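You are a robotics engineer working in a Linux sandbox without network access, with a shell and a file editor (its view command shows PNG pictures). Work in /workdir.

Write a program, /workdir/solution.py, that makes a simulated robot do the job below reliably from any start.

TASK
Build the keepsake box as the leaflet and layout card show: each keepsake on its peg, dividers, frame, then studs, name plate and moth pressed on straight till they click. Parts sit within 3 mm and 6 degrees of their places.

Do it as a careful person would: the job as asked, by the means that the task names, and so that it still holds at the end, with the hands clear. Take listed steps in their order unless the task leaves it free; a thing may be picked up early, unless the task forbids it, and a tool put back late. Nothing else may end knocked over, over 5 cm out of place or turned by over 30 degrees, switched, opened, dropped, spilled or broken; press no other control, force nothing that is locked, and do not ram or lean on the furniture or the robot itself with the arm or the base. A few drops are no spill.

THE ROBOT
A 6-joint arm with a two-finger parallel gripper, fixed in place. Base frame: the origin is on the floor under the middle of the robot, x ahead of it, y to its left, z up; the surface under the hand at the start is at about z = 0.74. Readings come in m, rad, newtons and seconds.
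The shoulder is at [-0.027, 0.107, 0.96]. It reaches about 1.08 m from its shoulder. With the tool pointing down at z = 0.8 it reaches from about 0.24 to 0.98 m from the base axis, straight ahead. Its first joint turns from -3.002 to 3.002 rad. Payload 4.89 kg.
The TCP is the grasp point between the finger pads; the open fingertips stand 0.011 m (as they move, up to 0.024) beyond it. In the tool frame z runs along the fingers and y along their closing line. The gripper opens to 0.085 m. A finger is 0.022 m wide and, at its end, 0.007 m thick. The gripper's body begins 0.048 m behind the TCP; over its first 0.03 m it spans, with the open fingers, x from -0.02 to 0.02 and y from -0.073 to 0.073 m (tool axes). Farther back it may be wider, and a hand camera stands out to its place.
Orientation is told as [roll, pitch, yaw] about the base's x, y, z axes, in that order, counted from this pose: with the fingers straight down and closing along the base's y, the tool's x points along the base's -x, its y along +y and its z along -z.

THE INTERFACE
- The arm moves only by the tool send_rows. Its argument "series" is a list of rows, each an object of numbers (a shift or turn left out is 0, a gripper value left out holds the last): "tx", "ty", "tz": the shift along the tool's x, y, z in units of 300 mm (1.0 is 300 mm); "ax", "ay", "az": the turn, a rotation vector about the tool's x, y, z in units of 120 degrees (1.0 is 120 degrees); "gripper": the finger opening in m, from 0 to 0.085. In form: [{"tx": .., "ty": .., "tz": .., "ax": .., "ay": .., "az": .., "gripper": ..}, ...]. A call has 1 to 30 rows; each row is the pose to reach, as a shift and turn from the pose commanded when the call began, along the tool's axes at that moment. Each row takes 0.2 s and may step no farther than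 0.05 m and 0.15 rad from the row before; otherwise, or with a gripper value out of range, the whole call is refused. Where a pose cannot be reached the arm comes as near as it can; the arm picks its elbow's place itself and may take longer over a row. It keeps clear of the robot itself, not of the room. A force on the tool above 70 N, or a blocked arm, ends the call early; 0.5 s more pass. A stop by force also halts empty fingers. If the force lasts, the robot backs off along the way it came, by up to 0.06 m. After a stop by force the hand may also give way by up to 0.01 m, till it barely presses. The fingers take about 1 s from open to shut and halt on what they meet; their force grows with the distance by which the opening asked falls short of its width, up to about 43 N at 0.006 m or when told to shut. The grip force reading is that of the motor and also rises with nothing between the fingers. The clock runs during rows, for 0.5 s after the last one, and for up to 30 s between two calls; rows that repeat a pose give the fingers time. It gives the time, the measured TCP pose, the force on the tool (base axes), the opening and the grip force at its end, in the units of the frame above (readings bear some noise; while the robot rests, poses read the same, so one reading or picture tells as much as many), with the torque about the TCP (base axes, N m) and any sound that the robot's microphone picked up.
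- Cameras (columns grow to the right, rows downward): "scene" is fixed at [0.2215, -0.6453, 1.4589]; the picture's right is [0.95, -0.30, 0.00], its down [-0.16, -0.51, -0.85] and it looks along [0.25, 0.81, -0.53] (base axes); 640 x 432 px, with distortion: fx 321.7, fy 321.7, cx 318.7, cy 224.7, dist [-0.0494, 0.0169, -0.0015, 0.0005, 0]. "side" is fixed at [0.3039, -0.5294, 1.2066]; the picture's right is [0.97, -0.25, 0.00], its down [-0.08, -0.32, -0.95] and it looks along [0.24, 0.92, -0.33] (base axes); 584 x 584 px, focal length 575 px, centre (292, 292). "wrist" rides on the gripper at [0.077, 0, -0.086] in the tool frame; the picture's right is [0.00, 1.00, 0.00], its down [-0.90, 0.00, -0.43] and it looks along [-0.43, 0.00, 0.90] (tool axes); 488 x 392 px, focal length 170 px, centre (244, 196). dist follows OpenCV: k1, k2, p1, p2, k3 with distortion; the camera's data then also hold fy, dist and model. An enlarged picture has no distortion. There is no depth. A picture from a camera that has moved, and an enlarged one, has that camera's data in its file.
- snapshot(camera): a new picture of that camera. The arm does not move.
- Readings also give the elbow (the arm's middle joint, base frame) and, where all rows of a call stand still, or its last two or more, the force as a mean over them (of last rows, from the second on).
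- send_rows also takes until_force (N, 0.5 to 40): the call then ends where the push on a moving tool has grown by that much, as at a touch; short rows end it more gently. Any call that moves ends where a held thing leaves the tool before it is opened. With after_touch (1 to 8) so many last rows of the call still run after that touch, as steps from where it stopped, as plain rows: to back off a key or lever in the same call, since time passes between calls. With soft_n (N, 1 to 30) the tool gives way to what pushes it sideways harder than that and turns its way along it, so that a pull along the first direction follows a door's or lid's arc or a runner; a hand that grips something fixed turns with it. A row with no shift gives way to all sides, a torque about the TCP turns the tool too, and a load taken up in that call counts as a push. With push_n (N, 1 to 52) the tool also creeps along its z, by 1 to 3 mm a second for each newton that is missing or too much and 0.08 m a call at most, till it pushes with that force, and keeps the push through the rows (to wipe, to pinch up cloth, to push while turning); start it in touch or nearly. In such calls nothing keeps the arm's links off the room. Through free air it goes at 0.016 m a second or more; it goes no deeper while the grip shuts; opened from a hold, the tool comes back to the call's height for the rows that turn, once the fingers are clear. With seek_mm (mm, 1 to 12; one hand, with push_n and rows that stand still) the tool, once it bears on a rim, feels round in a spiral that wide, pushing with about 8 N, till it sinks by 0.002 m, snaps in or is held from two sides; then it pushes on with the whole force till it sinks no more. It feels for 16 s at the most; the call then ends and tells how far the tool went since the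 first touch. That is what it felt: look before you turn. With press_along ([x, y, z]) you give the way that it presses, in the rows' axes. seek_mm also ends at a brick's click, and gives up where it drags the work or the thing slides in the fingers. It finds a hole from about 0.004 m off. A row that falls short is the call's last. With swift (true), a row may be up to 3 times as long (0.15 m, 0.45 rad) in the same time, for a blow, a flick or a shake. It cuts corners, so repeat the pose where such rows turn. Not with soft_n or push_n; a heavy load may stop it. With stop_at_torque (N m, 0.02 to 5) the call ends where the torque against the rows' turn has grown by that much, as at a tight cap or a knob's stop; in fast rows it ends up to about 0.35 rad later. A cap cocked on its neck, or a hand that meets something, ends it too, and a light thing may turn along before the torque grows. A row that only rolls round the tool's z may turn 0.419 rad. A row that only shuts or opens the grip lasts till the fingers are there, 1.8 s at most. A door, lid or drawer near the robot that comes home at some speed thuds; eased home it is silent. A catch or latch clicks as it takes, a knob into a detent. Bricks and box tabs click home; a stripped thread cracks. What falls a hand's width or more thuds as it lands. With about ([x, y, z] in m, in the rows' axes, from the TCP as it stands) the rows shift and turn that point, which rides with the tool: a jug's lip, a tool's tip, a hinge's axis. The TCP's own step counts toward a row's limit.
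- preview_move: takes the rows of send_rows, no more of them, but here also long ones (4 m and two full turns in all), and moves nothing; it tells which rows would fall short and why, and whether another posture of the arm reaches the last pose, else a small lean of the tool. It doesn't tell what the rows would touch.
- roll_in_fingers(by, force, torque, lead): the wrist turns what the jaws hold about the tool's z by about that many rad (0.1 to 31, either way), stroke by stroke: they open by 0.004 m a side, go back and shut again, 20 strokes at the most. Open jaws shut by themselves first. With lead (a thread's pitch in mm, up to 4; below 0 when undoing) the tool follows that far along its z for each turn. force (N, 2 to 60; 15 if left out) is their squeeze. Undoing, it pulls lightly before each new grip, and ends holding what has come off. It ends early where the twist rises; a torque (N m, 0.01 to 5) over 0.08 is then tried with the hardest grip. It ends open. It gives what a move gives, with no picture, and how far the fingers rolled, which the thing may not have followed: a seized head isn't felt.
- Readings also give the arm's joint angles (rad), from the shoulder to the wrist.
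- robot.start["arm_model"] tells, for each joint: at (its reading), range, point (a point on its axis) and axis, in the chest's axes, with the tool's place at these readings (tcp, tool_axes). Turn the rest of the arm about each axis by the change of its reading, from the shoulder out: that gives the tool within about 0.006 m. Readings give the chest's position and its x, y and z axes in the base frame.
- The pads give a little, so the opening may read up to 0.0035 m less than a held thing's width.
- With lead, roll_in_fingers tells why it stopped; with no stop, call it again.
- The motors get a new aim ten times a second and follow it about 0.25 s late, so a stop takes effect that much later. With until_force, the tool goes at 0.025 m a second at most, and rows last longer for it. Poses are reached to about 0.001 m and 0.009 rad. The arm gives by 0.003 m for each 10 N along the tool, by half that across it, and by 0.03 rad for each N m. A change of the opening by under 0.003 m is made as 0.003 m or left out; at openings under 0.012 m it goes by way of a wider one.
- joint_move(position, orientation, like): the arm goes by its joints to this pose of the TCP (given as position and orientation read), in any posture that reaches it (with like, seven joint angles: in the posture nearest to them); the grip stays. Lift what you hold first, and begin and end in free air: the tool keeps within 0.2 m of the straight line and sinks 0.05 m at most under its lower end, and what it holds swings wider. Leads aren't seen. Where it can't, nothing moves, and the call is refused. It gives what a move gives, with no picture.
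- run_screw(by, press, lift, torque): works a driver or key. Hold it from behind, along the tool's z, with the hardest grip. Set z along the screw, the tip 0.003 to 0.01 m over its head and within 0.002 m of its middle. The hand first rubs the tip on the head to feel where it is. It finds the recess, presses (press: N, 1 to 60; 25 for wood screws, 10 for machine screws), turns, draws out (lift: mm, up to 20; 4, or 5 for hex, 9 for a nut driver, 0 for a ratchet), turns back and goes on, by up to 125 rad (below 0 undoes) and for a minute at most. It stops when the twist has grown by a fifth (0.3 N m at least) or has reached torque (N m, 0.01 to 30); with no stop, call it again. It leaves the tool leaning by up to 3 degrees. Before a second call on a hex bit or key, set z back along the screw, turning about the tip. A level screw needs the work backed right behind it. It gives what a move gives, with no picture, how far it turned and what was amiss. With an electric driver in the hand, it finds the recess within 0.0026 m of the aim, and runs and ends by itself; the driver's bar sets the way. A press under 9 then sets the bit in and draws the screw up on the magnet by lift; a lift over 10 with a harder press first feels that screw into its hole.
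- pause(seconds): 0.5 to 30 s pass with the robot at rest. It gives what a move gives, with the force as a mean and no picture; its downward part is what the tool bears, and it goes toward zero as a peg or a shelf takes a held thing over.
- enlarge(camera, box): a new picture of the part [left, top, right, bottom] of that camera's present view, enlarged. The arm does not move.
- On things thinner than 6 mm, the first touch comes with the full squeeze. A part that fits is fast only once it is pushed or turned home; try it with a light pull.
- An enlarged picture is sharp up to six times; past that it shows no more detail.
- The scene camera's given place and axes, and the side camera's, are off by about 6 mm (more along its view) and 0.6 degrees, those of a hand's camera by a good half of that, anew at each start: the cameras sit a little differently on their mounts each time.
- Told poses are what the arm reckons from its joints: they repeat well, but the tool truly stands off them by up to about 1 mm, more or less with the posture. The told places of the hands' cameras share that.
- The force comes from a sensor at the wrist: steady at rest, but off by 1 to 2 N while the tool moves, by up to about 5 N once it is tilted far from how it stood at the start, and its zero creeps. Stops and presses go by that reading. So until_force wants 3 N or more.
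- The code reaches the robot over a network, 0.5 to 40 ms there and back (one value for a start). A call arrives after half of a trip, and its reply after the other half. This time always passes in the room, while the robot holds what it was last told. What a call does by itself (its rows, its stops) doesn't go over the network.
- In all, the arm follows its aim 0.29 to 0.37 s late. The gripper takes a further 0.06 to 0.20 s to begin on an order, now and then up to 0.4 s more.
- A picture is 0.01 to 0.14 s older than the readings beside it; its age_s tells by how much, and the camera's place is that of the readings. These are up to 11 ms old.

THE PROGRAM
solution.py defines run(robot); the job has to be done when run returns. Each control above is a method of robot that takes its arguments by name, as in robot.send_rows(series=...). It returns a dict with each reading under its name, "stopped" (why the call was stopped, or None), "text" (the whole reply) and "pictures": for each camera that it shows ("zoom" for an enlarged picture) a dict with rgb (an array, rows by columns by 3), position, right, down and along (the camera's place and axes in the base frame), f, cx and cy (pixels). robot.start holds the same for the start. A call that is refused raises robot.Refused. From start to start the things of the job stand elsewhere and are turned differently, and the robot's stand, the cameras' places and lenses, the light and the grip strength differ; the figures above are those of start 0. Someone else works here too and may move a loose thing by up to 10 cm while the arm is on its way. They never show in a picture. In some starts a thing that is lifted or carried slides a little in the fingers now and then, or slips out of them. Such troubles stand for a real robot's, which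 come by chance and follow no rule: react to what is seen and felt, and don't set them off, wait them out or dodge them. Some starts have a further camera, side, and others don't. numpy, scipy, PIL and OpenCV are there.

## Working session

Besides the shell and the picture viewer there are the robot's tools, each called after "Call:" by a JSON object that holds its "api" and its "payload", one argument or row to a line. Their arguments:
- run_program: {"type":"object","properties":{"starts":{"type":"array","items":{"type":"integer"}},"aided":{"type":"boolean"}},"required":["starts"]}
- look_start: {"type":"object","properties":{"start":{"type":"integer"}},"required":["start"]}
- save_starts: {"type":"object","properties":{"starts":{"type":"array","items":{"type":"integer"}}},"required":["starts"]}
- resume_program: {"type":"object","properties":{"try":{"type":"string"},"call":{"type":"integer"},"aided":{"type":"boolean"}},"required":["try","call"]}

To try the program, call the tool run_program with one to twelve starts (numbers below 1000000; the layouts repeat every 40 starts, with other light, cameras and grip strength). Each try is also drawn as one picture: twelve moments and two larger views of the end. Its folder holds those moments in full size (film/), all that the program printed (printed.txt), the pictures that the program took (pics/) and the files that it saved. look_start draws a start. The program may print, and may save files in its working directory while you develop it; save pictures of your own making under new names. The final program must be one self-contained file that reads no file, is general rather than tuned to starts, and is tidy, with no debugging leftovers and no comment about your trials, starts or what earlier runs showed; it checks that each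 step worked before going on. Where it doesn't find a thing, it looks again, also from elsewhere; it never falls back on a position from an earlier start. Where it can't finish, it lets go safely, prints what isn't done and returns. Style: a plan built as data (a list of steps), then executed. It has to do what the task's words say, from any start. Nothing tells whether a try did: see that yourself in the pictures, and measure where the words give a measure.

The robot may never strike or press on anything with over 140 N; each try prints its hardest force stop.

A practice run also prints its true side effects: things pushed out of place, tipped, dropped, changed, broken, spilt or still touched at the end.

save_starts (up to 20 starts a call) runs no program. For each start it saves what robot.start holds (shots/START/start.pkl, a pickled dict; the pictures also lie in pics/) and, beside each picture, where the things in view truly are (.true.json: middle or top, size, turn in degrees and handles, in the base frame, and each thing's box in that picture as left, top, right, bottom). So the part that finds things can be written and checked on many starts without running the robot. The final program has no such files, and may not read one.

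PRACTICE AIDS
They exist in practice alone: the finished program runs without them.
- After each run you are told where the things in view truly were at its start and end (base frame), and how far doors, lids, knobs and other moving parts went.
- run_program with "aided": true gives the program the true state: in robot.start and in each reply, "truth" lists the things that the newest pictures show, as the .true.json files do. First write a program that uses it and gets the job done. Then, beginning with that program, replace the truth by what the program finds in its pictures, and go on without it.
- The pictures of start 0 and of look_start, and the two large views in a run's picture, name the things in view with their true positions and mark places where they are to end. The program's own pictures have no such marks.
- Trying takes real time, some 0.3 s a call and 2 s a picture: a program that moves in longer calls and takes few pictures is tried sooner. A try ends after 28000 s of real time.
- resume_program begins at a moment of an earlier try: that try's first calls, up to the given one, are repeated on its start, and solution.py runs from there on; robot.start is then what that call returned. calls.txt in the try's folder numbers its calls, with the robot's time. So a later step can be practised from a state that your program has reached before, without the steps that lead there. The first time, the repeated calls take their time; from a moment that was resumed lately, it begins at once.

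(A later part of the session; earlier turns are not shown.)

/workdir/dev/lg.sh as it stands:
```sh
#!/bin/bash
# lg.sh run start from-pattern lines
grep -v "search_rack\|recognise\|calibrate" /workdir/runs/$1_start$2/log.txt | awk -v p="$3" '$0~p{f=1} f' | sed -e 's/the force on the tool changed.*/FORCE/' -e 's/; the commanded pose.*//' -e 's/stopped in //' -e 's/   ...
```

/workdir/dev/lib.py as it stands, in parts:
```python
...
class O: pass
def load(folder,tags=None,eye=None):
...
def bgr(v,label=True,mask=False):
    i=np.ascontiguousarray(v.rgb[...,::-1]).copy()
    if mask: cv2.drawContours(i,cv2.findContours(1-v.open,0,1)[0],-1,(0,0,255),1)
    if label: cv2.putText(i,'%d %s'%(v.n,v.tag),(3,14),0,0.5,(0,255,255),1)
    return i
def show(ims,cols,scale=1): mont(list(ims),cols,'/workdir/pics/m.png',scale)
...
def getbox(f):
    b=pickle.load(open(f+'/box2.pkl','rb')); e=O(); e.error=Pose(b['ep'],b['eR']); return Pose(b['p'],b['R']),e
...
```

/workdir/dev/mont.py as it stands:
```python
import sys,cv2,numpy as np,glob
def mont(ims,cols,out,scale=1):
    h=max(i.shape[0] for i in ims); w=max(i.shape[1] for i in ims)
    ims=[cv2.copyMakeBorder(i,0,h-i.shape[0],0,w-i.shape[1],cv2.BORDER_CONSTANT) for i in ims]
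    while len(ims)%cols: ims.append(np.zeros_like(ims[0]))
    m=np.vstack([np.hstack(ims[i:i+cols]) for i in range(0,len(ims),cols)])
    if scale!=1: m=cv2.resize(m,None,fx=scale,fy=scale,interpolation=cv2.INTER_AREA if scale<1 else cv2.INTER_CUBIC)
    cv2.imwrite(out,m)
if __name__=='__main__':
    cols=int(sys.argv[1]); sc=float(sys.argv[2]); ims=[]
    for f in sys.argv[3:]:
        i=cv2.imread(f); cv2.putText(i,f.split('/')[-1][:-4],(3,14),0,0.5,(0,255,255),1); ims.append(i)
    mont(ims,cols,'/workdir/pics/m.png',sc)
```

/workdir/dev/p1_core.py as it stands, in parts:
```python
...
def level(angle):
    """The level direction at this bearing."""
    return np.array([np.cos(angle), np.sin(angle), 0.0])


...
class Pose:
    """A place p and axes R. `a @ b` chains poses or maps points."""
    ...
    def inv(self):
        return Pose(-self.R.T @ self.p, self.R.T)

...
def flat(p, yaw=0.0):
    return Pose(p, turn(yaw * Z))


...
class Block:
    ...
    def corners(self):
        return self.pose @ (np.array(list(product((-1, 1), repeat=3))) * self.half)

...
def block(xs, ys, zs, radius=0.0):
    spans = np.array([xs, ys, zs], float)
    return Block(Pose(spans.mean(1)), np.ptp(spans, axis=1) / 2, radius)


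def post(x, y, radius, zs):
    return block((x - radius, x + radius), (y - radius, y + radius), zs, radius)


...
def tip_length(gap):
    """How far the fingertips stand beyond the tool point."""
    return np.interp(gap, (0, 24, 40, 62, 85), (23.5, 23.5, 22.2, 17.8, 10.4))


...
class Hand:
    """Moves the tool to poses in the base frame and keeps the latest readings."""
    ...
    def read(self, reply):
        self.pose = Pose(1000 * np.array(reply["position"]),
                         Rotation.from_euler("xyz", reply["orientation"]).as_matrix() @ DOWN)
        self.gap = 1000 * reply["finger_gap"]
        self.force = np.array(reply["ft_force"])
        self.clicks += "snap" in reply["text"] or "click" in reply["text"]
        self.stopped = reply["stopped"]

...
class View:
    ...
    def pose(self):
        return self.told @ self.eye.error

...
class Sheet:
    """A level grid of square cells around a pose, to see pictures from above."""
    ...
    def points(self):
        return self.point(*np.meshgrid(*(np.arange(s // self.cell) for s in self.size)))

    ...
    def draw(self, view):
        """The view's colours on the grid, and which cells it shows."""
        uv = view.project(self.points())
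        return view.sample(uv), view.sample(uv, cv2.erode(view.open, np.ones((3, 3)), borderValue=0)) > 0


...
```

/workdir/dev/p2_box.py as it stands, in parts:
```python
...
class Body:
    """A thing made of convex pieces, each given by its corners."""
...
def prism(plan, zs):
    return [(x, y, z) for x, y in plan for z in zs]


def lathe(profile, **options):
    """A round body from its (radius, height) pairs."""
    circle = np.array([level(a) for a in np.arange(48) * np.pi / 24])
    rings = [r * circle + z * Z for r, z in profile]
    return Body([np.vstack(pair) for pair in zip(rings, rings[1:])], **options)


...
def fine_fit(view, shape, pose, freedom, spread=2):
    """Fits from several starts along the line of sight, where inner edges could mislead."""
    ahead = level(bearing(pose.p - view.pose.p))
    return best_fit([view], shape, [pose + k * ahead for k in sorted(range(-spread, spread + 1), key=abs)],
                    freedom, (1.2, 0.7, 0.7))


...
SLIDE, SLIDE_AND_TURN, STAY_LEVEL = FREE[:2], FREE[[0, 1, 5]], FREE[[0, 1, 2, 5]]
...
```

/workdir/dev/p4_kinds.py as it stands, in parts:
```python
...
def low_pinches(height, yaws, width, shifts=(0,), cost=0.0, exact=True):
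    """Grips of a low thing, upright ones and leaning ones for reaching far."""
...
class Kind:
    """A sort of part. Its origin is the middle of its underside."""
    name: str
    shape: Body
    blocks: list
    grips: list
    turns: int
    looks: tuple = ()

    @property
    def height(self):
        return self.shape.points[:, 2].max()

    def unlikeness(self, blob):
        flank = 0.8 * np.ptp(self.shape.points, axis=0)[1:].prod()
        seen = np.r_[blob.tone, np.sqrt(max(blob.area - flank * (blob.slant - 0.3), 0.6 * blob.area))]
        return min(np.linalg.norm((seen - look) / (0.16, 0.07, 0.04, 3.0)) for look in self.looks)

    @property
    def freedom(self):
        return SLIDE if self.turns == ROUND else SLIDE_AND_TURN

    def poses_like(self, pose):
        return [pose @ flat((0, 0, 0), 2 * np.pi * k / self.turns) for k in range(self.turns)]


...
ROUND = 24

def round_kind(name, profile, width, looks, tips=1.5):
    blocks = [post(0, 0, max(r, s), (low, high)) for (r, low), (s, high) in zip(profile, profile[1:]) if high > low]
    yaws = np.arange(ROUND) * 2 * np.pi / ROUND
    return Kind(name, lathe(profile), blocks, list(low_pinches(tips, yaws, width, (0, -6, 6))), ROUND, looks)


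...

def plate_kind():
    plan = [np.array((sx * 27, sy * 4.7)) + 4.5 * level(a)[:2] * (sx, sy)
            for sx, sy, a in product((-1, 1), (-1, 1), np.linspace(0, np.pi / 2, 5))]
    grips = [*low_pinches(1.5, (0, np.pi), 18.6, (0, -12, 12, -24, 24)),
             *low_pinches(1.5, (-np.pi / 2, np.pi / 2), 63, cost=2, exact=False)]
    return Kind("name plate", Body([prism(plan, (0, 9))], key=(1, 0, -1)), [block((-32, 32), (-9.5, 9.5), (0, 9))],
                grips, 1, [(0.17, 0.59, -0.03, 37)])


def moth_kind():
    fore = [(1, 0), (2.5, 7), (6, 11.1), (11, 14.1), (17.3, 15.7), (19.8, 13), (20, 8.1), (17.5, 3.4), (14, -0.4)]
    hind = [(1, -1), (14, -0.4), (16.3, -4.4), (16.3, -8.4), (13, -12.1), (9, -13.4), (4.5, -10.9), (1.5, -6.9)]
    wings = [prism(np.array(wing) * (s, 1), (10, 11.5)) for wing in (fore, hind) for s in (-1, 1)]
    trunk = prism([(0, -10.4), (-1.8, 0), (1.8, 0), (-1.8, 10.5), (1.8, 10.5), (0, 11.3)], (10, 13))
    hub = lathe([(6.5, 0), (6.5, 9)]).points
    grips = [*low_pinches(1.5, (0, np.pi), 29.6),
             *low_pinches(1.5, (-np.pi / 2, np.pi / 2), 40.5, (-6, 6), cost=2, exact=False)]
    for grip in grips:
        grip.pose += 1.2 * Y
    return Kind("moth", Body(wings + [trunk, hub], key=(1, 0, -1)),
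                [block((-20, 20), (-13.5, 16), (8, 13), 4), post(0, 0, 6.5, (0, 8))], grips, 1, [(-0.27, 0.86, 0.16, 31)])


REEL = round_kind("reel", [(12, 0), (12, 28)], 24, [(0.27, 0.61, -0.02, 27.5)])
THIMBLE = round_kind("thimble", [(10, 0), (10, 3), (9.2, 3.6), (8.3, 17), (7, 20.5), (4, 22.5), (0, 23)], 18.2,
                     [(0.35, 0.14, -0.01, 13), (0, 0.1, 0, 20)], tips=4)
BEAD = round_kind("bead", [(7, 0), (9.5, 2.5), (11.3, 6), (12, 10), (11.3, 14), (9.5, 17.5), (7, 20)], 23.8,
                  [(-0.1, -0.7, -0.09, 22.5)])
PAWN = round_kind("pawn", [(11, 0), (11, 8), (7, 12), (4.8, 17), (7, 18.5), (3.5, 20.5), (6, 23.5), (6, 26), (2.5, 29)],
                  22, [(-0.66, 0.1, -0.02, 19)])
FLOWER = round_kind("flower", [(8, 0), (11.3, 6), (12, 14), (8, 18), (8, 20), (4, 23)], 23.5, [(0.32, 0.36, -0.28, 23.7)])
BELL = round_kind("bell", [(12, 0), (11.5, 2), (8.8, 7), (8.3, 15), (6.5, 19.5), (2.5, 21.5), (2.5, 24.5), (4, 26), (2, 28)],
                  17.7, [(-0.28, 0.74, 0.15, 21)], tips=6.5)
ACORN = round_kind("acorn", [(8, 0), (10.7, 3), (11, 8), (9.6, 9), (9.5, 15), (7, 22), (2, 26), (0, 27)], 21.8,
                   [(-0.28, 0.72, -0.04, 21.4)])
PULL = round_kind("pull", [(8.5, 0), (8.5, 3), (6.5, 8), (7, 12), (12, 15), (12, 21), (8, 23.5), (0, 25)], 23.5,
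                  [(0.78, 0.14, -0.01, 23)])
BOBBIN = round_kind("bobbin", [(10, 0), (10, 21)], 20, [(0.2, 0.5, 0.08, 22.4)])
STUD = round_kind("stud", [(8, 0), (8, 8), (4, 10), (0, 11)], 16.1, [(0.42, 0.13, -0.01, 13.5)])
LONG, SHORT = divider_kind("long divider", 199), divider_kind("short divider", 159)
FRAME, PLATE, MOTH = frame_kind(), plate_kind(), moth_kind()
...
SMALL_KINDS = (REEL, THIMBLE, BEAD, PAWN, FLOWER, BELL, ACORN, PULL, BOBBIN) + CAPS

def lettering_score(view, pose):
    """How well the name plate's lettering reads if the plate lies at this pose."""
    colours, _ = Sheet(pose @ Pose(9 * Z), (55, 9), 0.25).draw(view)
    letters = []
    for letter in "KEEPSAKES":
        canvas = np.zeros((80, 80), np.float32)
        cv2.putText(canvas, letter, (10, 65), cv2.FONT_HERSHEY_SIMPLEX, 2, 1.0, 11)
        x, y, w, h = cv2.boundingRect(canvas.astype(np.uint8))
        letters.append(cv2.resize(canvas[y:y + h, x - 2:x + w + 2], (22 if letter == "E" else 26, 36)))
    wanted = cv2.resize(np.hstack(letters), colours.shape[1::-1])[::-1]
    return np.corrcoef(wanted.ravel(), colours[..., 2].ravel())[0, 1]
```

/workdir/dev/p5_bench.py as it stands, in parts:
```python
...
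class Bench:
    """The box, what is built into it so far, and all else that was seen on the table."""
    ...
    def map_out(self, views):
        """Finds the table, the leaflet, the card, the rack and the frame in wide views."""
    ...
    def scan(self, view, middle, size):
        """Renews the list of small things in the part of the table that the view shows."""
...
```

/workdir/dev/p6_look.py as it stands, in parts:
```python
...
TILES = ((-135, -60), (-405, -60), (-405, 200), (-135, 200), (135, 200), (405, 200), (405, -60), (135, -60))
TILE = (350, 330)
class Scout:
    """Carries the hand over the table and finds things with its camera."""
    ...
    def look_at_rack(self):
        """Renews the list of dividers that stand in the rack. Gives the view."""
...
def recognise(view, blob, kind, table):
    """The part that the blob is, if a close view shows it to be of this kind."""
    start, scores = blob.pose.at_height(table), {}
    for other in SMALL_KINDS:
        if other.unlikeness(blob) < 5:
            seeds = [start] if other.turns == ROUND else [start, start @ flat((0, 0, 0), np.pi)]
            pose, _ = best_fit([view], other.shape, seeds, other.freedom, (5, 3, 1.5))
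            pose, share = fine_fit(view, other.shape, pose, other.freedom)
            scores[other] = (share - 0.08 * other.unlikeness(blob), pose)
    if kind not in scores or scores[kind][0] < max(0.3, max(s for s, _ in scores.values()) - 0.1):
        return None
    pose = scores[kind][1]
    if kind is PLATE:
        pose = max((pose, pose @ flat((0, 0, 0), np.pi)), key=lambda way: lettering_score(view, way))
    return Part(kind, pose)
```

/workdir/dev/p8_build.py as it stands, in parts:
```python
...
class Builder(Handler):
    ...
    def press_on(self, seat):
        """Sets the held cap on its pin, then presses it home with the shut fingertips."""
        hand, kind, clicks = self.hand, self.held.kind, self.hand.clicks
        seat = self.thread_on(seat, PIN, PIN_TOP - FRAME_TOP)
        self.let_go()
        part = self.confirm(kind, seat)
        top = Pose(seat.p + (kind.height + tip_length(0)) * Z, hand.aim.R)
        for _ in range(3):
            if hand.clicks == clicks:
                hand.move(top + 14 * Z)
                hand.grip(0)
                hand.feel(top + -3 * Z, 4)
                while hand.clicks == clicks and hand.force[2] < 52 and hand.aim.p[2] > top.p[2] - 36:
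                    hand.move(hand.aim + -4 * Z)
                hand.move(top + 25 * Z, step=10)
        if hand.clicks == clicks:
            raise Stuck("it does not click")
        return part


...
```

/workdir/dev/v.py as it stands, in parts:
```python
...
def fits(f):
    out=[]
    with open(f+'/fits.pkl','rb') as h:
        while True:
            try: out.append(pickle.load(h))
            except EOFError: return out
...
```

View /workdir/pics/m.png

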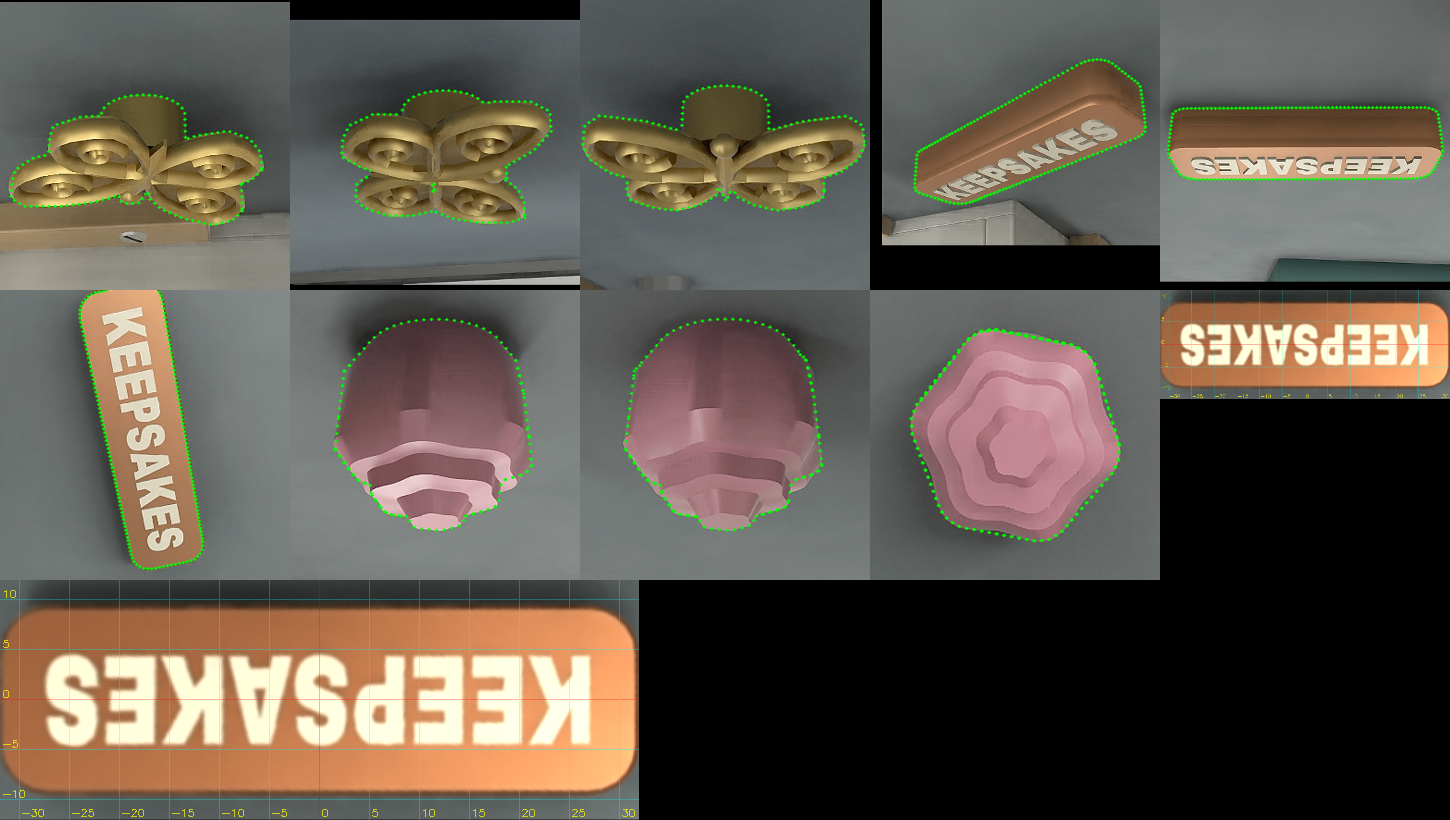

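```bash
cd /workdir && python3 - <<'EOF'
import cv2,numpy as np
b=cv2.imread('/tmp/pl.png')[:240]
t=b[::-1,::-1,0][75:165,45:595].astype(np.float32); t=cv2.resize(t,(55,9),interpolation=cv2.INTER_AREA)
rows=[''.join('#' if v>150 else '.' for v in r) for r in t]; print('\n'.join(rows))
def sub(f,a,b,n=1):
    s=open(f).read(); assert s.count(a)>=1,(f,a); open(f,'w').write(s.replace(a,b) if n==0 else s.replace(a,b,n))
sub('dev/p2_box.py','''def lathe(profile, **options):
    """A round body from its (radius, height) pairs."""
    circle = np.array([level(a) for a in np.arange(48) * np.pi / 24])
    rings = [r * circle + z * Z for r, z in profile]
''','''def lathe(profile, lobes=0.0, **options):
    """A round body from its (radius, height) pairs; six lobes may stand out by a share of the radius."""
    rings = [[r * (1 + lobes * (z > 0) * np.cos(6 * a)) * level(a) + z * Z for a in np.arange(48) * np.pi / 24]
             for r, z in profile]
''')
f='dev/p4_kinds.py'
sub(f,'''    """A sort of part. Its origin is the middle of its underside."""''','''    """A sort of part. Its origin is the middle of its underside. It fits in `turns` ways round;
    `yaws` are the turns from which a first fit starts, none if its outline is round."""''')
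sub(f,'''    looks: tuple = ()
''','''    looks: tuple = ()
    yaws: tuple = (0, np.pi)
''')
sub(f,"return SLIDE if self.turns == ROUND else SLIDE_AND_TURN","return SLIDE_AND_TURN if self.yaws else SLIDE")
sub(f,"def round_kind(name, profile, width, looks, tips=1.5):","def round_kind(name, profile, width, looks, tips=1.5, lobes=0.0):")
sub(f,"    return Kind(name, lathe(profile), blocks, list(low_pinches(tips, yaws, width, (0, -6, 6))), ROUND, looks)",
"""    return Kind(name, lathe(profile, lobes), blocks, list(low_pinches(tips, yaws, width, (0, -6, 6))), ROUND, looks,
                tuple(yaws[:4]) if lobes else ())""")
s=open(f).read()
a=s.index('def plate_kind'); b=s.index('LONG, SHORT = ')
s=s[:a]+'''def plate_kind():
    plan = [(np.array((27.2, 4.8)) + 4.5 * level(a)[:2]) * (sx, sy)
            for sx, sy, a in product((-1, 1), (-1, 1), np.linspace(0, np.pi / 2, 5))]
    grips = [*low_pinches(1.5, (0, np.pi), 18.7, (0, -12, 12, -24, 24)),
             *low_pinches(1.5, (-np.pi / 2, np.pi / 2), 63, cost=2, exact=False)]
    return Kind("name plate", Body([prism(plan, (0, 10))], key=(1, 0, -1)), [block((-32, 32), (-9.5, 9.5), (0, 11))],
                grips, 1, [(0.17, 0.59, -0.03, 37)])


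def moth_kind():
    fore = [(1, -1.5), (2.5, 5.5), (5.9, 9.6), (11, 12.8), (17.2, 14.5), (19.8, 11.5), (19.8, 6.7), (17.7, 1.7), (13.8, -1.8)]
    hind = [(1, -2.4), (13.8, -2), (16.2, -6), (16.2, -9.8), (12.9, -13.5), (8.8, -15), (4.7, -12.3), (1.7, -8.2)]
    wings = [prism(np.array(wing) * (s, 1), (9.3, 12.3)) for wing in (fore, hind) for s in (-1, 1)]
    trunk = prism([(0, -11.7), (-1.8, -1.5), (1.8, -1.5), (-1.8, 8.8), (1.8, 8.8), (0, 9.8)], (9, 12))
    hub = lathe([(7, 0), (7, 9)]).points
    grips = [*low_pinches(1.5, (0, np.pi), 29.6),
             *low_pinches(1.5, (-np.pi / 2, np.pi / 2), 40, (-6, 6), cost=2, exact=False)]
    return Kind("moth", Body(wings + [trunk, hub], key=(1, 0, -1)),
                [block((-20, 20), (-15, 14.5), (9, 12.5), 4), post(0, 0, 7, (0, 9))], grips, 1, [(-0.27, 0.86, 0.16, 31)])


REEL = round_kind("reel", [(12, 0), (12, 2.4), (11.4, 3), (11.4, 25), (12, 25.6), (12, 28)], 24,
                  [(0.27, 0.61, -0.02, 27.5)])
THIMBLE = round_kind("thimble", [(10, 0), (10, 2), (9.3, 3.7), (8.1, 18), (6.2, 21.4), (4.8, 22.1), (0, 23)], 18.2,
                     [(0.35, 0.14, -0.01, 13), (0, 0.1, 0, 20)], tips=4)
BEAD = round_kind("bead", [(7, 0), (10.5, 3), (11.9, 6.7), (12, 10), (11.9, 13.3), (10.5, 17), (7, 20)], 23.8,
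                  [(-0.1, -0.7, -0.09, 22.5)])
PAWN = round_kind("pawn", [(11, 0), (11, 8), (7, 11), (4, 17), (7, 18.6), (3.7, 20.4), (6, 23), (6, 26), (2.5, 29)],
                  22, [(-0.66, 0.1, -0.02, 19)])
FLOWER = round_kind("flower", [(9.1, 0), (11.3, 4.4), (12, 14.5), (8.3, 15.5), (7.6, 19.8), (4.6, 20), (3.1, 23)], 23.5,
                    [(0.32, 0.36, -0.28, 23.7)], lobes=0.065)
BELL = round_kind("bell", [(12, 0), (11.8, 1.5), (9, 6.2), (8.3, 15), (6.1, 19), (2.5, 20.7), (2.5, 24), (4, 26), (2, 28.6)],
                  17.7, [(-0.28, 0.74, 0.15, 21)], tips=6.5)
ACORN = round_kind("acorn", [(7.3, 0), (10.4, 2.6), (11.1, 8.7), (9.5, 9), (9.6, 16.6), (7.1, 22.6), (1.6, 26.8)], 21.8,
                   [(-0.28, 0.72, -0.04, 21.4)])
PULL = round_kind("pull", [(8.5, 0), (8.5, 3), (6.5, 6), (7, 12), (12, 15), (12, 21), (7, 25)], 23.5,
                  [(0.78, 0.14, -0.01, 23)])
BOBBIN = round_kind("bobbin", [(10, 0), (10, 2.4), (9.4, 3), (9.4, 18), (10, 18.6), (10, 21)], 20, [(0.2, 0.5, 0.08, 22.4)])
STUD = round_kind("stud", [(8, 0), (8, 8.7), (6.3, 10.2), (0, 11)], 16.1, [(0.42, 0.13, -0.01, 13.5)])
'''+s[b:]
a=s.index('def lettering_score')
s=s[:a]+'LETTERING = (\n'+''.join('    "%s",\n'%r for r in rows)+''')


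def lettering_score(view, pose):
    """How well the name plate's lettering reads if the plate lies about at this pose."""
    colours, _ = Sheet(pose @ Pose(10.5 * Z), (61, 14), 0.25).draw(view)
    wanted = np.array([[mark == "#" for mark in row] for row in LETTERING[::-1]], np.float32)
    return cv2.matchTemplate(colours[..., 2], cv2.resize(wanted, None, fx=4, fy=4), cv2.TM_CCOEFF_NORMED).max()


'''
open(f,'w').write(s)
sub('dev/p6_look.py',"seeds = [start] if other.turns == ROUND else [start, start @ flat((0, 0, 0), np.pi)]","seeds = [start @ flat((0, 0, 0), yaw) for yaw in other.yaws] or [start]")
sub('dev/p8_build.py',"kind.height + tip_length(0)","kind.height + tip_length(0)")
sub('dev/p4_kinds.py',"return self.shape.points[:, 2].max()\n","return max(b.corners()[:, 2].max() for b in self.blocks)\n")
EOF
cat > /tmp/a.py <<'EOF'
exec(open('/workdir/dev/v.py').read().split("if __name__")[0])
for s in (0,1,4,7,8,9):
    f='runs/023_start%d'%s; F=fits(f)
    for q in [q for q in F if q['shape']=='PLATE' and 'recognise' in q['who'] and q['share']>0.3][1::2]:
        v=load(f,[q['v']])[0]; P,sh=fine_fit(v,PLATE.shape,Pose(q['p'],q['R']),PLATE.freedom)
        print(s,q['v'],'%.2f %.2f'%(q['share'],sh),['%.2f'%lettering_score(v,w) for w in (P,P@flat((0,0,0),np.pi))])
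EOF
python3 /tmp/a.py
cat > dev/t_x.py <<'EOF'

def run(robot):
    h=Hand(robot); p=h.pose.p
    r=robot.send_rows(series=[{'tz':0.0}]*5,push_n=8,seek_mm=3); h.read(r); print(r['text'][:520],h.pose.p-p,h.force)
    r=robot.send_rows(series=[{'tz':0.0}]*2); h.read(r); print(h.pose.p-p,h.force)
    r=robot.send_rows(series=[{'tz':-0.01}]*2); h.read(r); print(h.pose.p-p,h.force)
EOF
cat dev/p1_core.py dev/t_x.py > solution.py
```

```text
##..##.#####.#####.####...###...##...##..##.#####.####.
##.###.#####.#####.#####.#####..###..##.##..#####.####.
#####..##....##....##.##.##.##..###..##.##..##....##.#.
#####..####..####..##.##.###....###..####...####..###..
#####..#####.#####.#####.#####.##.#..####...####..####.
#####..####..####..####....###.##.##.#####..##......###
######.##....##....##....#..##.#####.##.##..##....#..##
##..##.#####.#####.##....#####.#####.##..##.#####.#####
##..##.#####.#####.##.....###.##...#.##..##.#####..###.
0 177 0.70 0.83 ['0.80', '0.32']
0 183 0.71 0.87 ['0.79', '0.32']
1 204 0.56 0.95 ['0.33', '0.82']
1 210 0.58 0.93 ['0.33', '0.80']
4 235 0.59 0.92 ['0.81', '0.33']
7 194 0.65 0.95 ['0.80', '0.33']
8 165 0.50 0.94 ['0.81', '0.35']
9 204 0.58 0.80 ['0.80', '0.33']
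```

Call:
{"api": "resume_program", "payload": {
  "try": "023_start0",
  "call": 181
}}

```text
start 0: the program ran to its end; ended at 235 s after 3 calls; force stops 0; side effects: sb flower is still touched; picture: runs/025_start0/film.png
truly, at the start (base frame, m): long divider middle [0.805, 0.364, 0.76], turned -45.0 degrees; short divider middle [0.781, 0.34, 0.76], turned -45.0 degrees; long divider middle [0.855, 0.414, 0.76], turned -45.0 degrees; short divider middle [0.83, 0.389, 0.76], turned -45.0 degrees; red thread reel middle [0.786, 0.106, 0.754], turned -2.0 degrees; silver thimble middle [0.763, 0.28, 0.752], turned -10.0 degrees; blue melon bead middle [0.617, 0.189, 0.75], turned 100.0 degrees; chess pawn middle [0.56, 0.285, 0.755], turned -172.0 degrees; clay flower middle [0.701, 0.268, 0.751], turned -169.0 degrees; brass bell middle [0.656, 0.348, 0.754], turned -34.0 degrees; wooden acorn middle [0.696, 0.596, 0.754], turned -41.0 degrees; china drawer pull middle [0.796, 0.171, 0.752], turned -158.0 degrees; green thread bobbin middle [0.694, 0.126, 0.75], turned -178.0 degrees; face frame middle [0.27, 0.699, 0.746], turned 54.0 degrees; corner stud middle [0.366, 0.842, 0.745], turned 40.0 degrees; corner stud middle [0.741, 0.538, 0.745], turned 121.0 degrees
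truly, at the end (base frame, m): long divider middle [0.805, 0.364, 0.76], turned -45.0 degrees; short divider middle [0.781, 0.34, 0.76], turned -45.0 degrees; long divider middle [0.855, 0.414, 0.76], turned -45.0 degrees; short divider middle [0.83, 0.389, 0.76], turned -45.0 degrees; red thread reel middle [0.539, 0.559, 0.76], turned 55.0 degrees; silver thimble middle [0.585, 0.514, 0.758], turned 1.0 degrees; blue melon bead middle [0.629, 0.469, 0.756], turned 133.0 degrees; chess pawn middle [0.503, 0.523, 0.76], turned -137.0 degrees; clay flower middle [0.548, 0.479, 0.761], turned -158.0 degrees; brass bell middle [0.656, 0.348, 0.754], turned -34.0 degrees; wooden acorn middle [0.696, 0.596, 0.754], turned -41.0 degrees; china drawer pull middle [0.796, 0.171, 0.752], turned -158.0 degrees; green thread bobbin middle [0.694, 0.126, 0.75], turned -178.0 degrees; face frame middle [0.27, 0.699, 0.746], turned 54.0 degrees; corner stud middle [0.366, 0.842, 0.745], turned 40.0 degrees; corner stud middle [0.636, 0.637, 0.745], turned -133.0 degrees
time_s: 232.7
position: [0.5472, 0.4785, 0.7704]
orientation: [0.002, -0.007, 0.529]
ft_force: [0.2, -0.4, 0.7]
mean force: [-0.91, -1.45, 6.17]
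ft_torque: [0.08, -0.03, 0.01]
finger_gap: 0.0237
grasp_force: 43.2
joint angles: [0.579, 0.723, 0.0, 1.597, 2.327, 1.569, 0.051]
elbow: [0.2909, 0.16, 1.279]
joints allow a turn about the tool's z of: [2.967, -2.967]
the tool went since the first touch: [-0.0022, -0.0003, -0.0088]
chest position: [0.0001, 0.0001, 0.96]
chest axes: [[1.0, 0.0, 0.0], [0.0, 1.0, 0.0], [0.0,  [-2.4 -0.4 -8.9] [ 0.2 -0.4  0.7]
[-2.4 -0.4 -8.9] [ 0.1 -0.6  0.1]
[-2.1 -0.2 -6. ] [-0.7 -0.3 -0.8]
```

```bash
cd /workdir
dev/lg.sh 023 9 "STEP bead" 200 | grep -v look_at_rack | head -8;  dev/lg.sh 023 9 "STEP stud" 400 | grep -v "look_at_rack\|measure\|until" | head -42 | cut -c1-100; grep -h "left the" runs/023_start*/log.txt | grep rows | cut -c1-70; python3 - <<'EOF'
exec(open('/workdir/dev/lib.py').read())
V=load('runs/023_start9',lambda n,t:t.startswith('bead')); print([(v.n,v.tag) for v in V][:8])
show([bgr(v) for v in V[:6]],3,1)
EOF
```

```text
[103|122] == STEP bead [64. 51. 6.] real 77
[129|145] survey 13 blobs 2 boards True ['frame', 'short divider', 'long divider', 'short divider', 'long divider']
[129|145] SKIP it was not found
[129|145] == STEP pawn [-64. 0. 6.] real 92
[132|148] found [737.02 292.2 739.55] yaw -161.5 up 1.00
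[132|148] grip cost 0.0 [ 0. 0. 25.] lean 0 rock 0 play 12 seat True
[134|152] fit v68 measure<pick PAWN share 0.96 d(tool) [-0.04 -0.25 0. ] dyaw 0.00 
[134|152] fit v68 measure<pick PAWN share 0.96 d(tool) [-0.04 -0.25 0. ] dyaw 0.00 
[402|507] == STEP stud [-100. 80. 49.5] real 391
[405|512] found [432.93 808.58 739.55] yaw 123.3 up 1.00
[405|512] grip cost 0.0 [ 0. 0. 25.] lean 0 rock 0 play 12 seat True
[415|524] held gap 15.6 [ 1.01 0.35 24.95] nominal [ 0. 0. 25.]
[417|526] rows 14 {} z 838.1 gap 0.0 F [-0.2 0. -0.2] row 4: the held thing left the t 
[417|526] !! TROUBLE in travel a move was stopped: row 4: the held thing left the tool
[417|526] recover
[418|527] look_round
[423|532] found [528.22 737.13 739.55] yaw 117.5 up 1.00
[423|532] grip cost 0.0 [ 0. 0. 25.] lean 0 rock 0 play 12 seat True
[431|541] held gap 16.0 [ 0.43 0.18 24.95] nominal [ 0. 0. 25.]
[435|546] fit v154 check_hold<aim_at_tip STUD share 0.81 d(tool) [ 0. -0. -0.32] dyaw 0.00 up 0.4
[436|546] fit v155 aim_at_tip<thread_on PIN share 0.92 d(tool) [1.23 0.4 0. ] dyaw 0.00 
[440|552] lower -> 2.1
[447|560] rows 2 {} z 825.5 gap 0.0 F [-0.7 0. 7.1] 
[448|561] rows 2 {} z 825.0 gap 0.0 F [-1.2 0. 13.9] 
[449|562] rows 2 {} z 824.1 gap 0.0 F [-3.3 -1.5 18.4] heard: snap
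[450|564] -> None [-100.23 80.36 49.5 ]
[450|564] == STEP stud [100. 80. 49.5] real 435
[453|566] found [772.21 528.41 739.55] yaw 118.7 up 1.00
[453|566] grip cost 0.0 [ 0. 0. 25.] lean 0 rock 0 play 12 seat True
[463|578] held gap 15.6 [-0.46 0.01 25.35] nominal [ 0. 0. 25.]
[467|582] fit v162 check_hold<aim_at_tip STUD share 0.95 d(tool) [-0. 0. 0.59] dyaw 0.00 
[468|582] fit v163 aim_at_tip<thread_on PIN share 0.87 d(tool) [0.67 0.27 0. ] dyaw 0.00 
[470|586] lower -> 1.9
[477|593] rows 2 {} z 825.2 gap 0.0 F [-0.9 -0.4 7.6] 
[478|594] rows 2 {} z 825.0 gap 0.0 F [-1.1 -2.1 14.7] 
[479|595] rows 2 {} z 824.9 gap 0.0 F [-2. -2. 21.8] 
[480|596] rows 2 {} z 823.9 gap 0.0 F [-4.6 -1.8 26.1] heard: snap
[481|598] -> None [99.89 80.46 49.5 ]
[481|598] == STEP stud [-100. -80. 49.5] real 469
[507|621] survey 5 blobs 2 boards True []
[510|626] SKIP it was not found
[510|626] == STEP stud [100. -80. 49.5] real 488
[536|648] survey 5 blobs 2 boards True []
[539|653] SKIP it was not found
[539|653] == STEP name plate [ 0. -80. 49.5] real 506
[542|656] found [652.39 678.93 739.55] yaw 49.6 up 1.00
[542|656] grip cost 0.0 [ 0. 0. 25.] lean 0 rock 0 play 12 seat True
[552|667] held gap 19.2 [ 0.46 -0.21 24.95] nominal [ 0. 0. 25.]
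[557|677] fit v208 check_hold<aim_at_tip PLATE share 0.34 d(tool) [ 0. 0. -0.43] dyaw 0.00 up 0.4
[558|677] fit v209 aim_at_tip<thread_on PIN share 0.72 d(tool) [0.66 0.24 0. ] dyaw 0.00 
[348|457]    rows 3 {} z 807.5 gap 0.0 F [-1.  -1.  -0.2] row 3: the h
[577|767]    rows 4 {} z 837.7 gap 0.0 F [ 0.5 -0.9  0. ] row 4: the h
[505|654]    rows 17 {} z 842.9 gap 0.0 F [-0.5  0.3 -0.2] row 10: the
[627|807]    rows 20 {} z 837.9 gap 0.0 F [-0.1  0.6  0.8] row 13: the
[111|144]    rows 4 {} z 793.2 gap 0.0 F [ 0.4 -0.2  0.8] row 4: the h
[417|526]    rows 14 {} z 838.1 gap 0.0 F [-0.2  0.  -0.2] row 4: the 
[(49, 'bead survey<find'), (50, 'bead survey<find'), (51, 'bead survey<find'), (52, 'bead survey<find'), (53, 'bead survey<find'), (54, 'bead survey<find'), (55, 'bead survey<find'), (56, 'bead survey<find')]
```

View /workdir/pics/m.png

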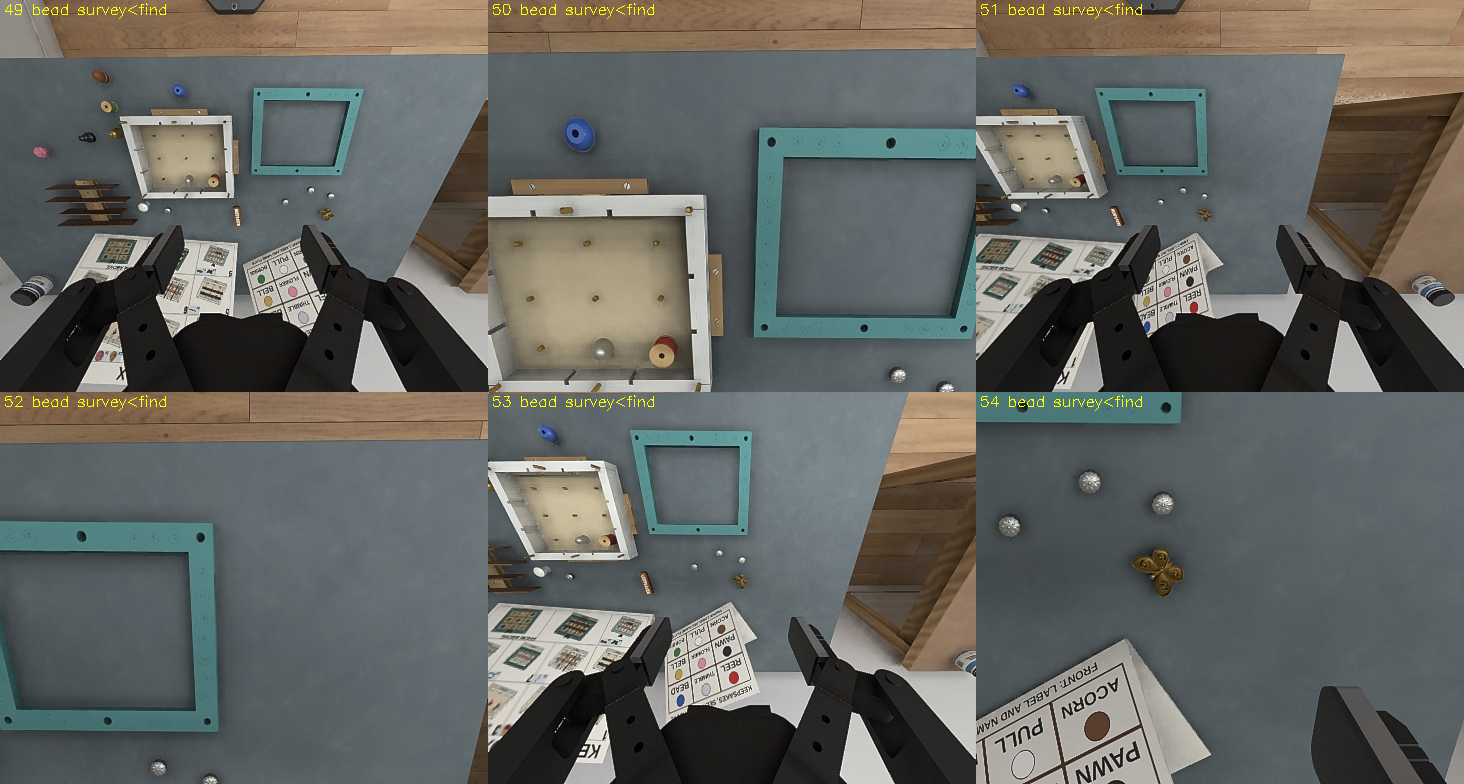

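```bash
cd /workdir && cat > dev/a_sv.py <<'EOF'
exec(open('/workdir/dev/lib.py').read())
def resurvey(f,first):
    box,e=getbox(f); tone=pickle.load(open(f+'/box2.pkl','rb'))['tone']; V=load(f,lambda n,t:n>=first and 'survey' in t)[:17]
    b=Bench(box,tone); b.map_out(V[0:16:2]); s=O(); s.bench=b; s.look_from_above=lambda *a:0; s.eye=O(); s.eye.near=lambda *a:V[16]
    if len(V)>16 and 'rack' in V[16].tag: Scout.look_at_rack(s)
    for (x,y),v in zip(TILES,V[1:16:2]): b.scan(v,box@(x,y,0),TILE)
    return b,V
if __name__=='__main__':
    f='runs/%s_start%s'%tuple(sys.argv[1:3]); b,V=resurvey(f,int(sys.argv[3])); print(b.table_tone)
    for q in b.blobs:
        u=sorted((round(k.unlikeness(q),1),k.name) for k in SMALL_KINDS); print((b.box.inv()@q.pose.p)[:2].round(),q.size.round(),round(q.area**.5,1),q.tone,'%.2f'%q.slant,[(float(a),c) for a,c in u[:2]])
EOF
python3 dev/a_sv.py 023 9 49 | grep -v "^$" | cut -c1-130; python3 - <<'EOF'
exec(open('/workdir/dev/lib.py').read())
V=load('runs/023_start9',lambda n,t:t.startswith('stud') and n>163); print([(v.n,v.tag[5:12]) for v in V][15:21])
show([bgr(v) for v in V if 'search_t' in v.tag][:3],3,1)
EOF
python3 dev/a_sv.py 023 9 165 | cut -c1-130; grep "search_table\|recognise" runs/023_start9/log.txt | awk -F'[[|]' '$2>480 && $2<512' | cut -c1-110
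```

```text
[ 4.59 -0.1   0.02]
[-364.  155.] [42. 31.] 31.5 [-0.35  0.83  0.15] 0.42 [(0.7, 'moth'), (3.4, 'bell')]
[-366.  101.] [16. 15.] 12.7 [ 0.4   0.13 -0.01] 0.29 [(0.3, 'stud'), (0.4, 'thimble')]
[-311.   84.] [15. 14.] 12.3 [ 0.47  0.14 -0.01] 0.25 [(0.5, 'stud'), (0.7, 'thimble')]
[-119.  164.] [68. 23.] 36.9 [ 0.15  0.58 -0.03] 0.33 [(0.3, 'name plate'), (3.2, 'reel')]
[-246.  118.] [18. 15.] 14.0 [ 0.27  0.12 -0.01] 0.37 [(0.6, 'thimble'), (1.0, 'stud')]
[ 73. 143.] [16. 15.] 13.0 [ 0.41  0.13 -0.01] 0.32 [(0.2, 'stud'), (0.4, 'thimble')]
[129. 129.] [26. 25.] 22.4 [ 0.8   0.14 -0.01] 0.28 [(0.2, 'pull'), (3.8, 'stud')]
[334. -15.] [31. 27.] 24.8 [ 0.2   0.32 -0.24] 0.26 [(1.5, 'flower'), (6.9, 'reel')]
[214. -48.] [24. 21.] 19.1 [-0.63  0.08 -0.03] 0.23 [(0.5, 'pawn'), (4.0, 'thimble')]
[149. -56.] [24. 23.] 20.8 [-0.3   0.67  0.13] 0.09 [(1.4, 'bell'), (4.1, 'bobbin')]
[ 143. -108.] [24. 23.] 20.3 [0.29 0.47 0.01] 0.05 [(1.8, 'bobbin'), (2.6, 'reel')]
[  -7. -135.] [31. 25.] 24.0 [-0.01 -0.31 -0.07] 0.36 [(5.7, 'bead'), (6.2, 'thimble')]
[ 143. -161.] [25. 23.] 20.3 [-0.35  0.71 -0.03] 0.18 [(0.5, 'acorn'), (4.5, 'reel')]
[(179, 'survey<'), (180, 'survey<'), (181, 'look_at'), (182, 'search_'), (183, 'search_'), (184, 'survey<')]
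[ 4.59 -0.1   0.02]
[-364.  155.] [42. 31.] 31.4 [-0.35  0.84  0.15] 0.43 [(0.7, 'moth'), (3.4, 'bell')]
[-318.   89.] [32. 16.] 19.5 [ 0.38  0.13 -0.01] 0.27 [(2.1, 'stud'), (2.3, 'thimble')]
[-119.  163.] [68. 23.] 36.9 [ 0.15  0.58 -0.03] 0.33 [(0.2, 'name plate'), (3.2, 'reel')]
[  -7. -135.] [31. 25.] 24.0 [-0.02 -0.3  -0.07] 0.37 [(5.8, 'bead'), (6.0, 'thimble')]
[510|626]    fit v183 recognise<search_table THIMBLE share 0.20 d(tool) [-0.57  1.06  0.  ] dyaw 0.00 
[510|626]    fit v183 recognise<search_table THIMBLE share 0.26 d(tool) [-0.07  0.2   0.  ] dyaw 0.00 
[510|626]    fit v183 recognise<search_table PULL share 0.12 d(tool) [-1.55 -1.46  0.  ] dyaw 0.00 
[510|626]    fit v183 recognise<search_table PULL share 0.15 d(tool) [ 0.95  0.07 -0.  ] dyaw 0.00 
[510|626]    fit v183 recognise<search_table STUD share 0.31 d(tool) [-3.72  1.49  0.01] dyaw 0.00 
[510|626]    fit v183 recognise<search_table STUD share 0.36 d(tool) [-0.68 -0.02  0.  ] dyaw 0.00 
```

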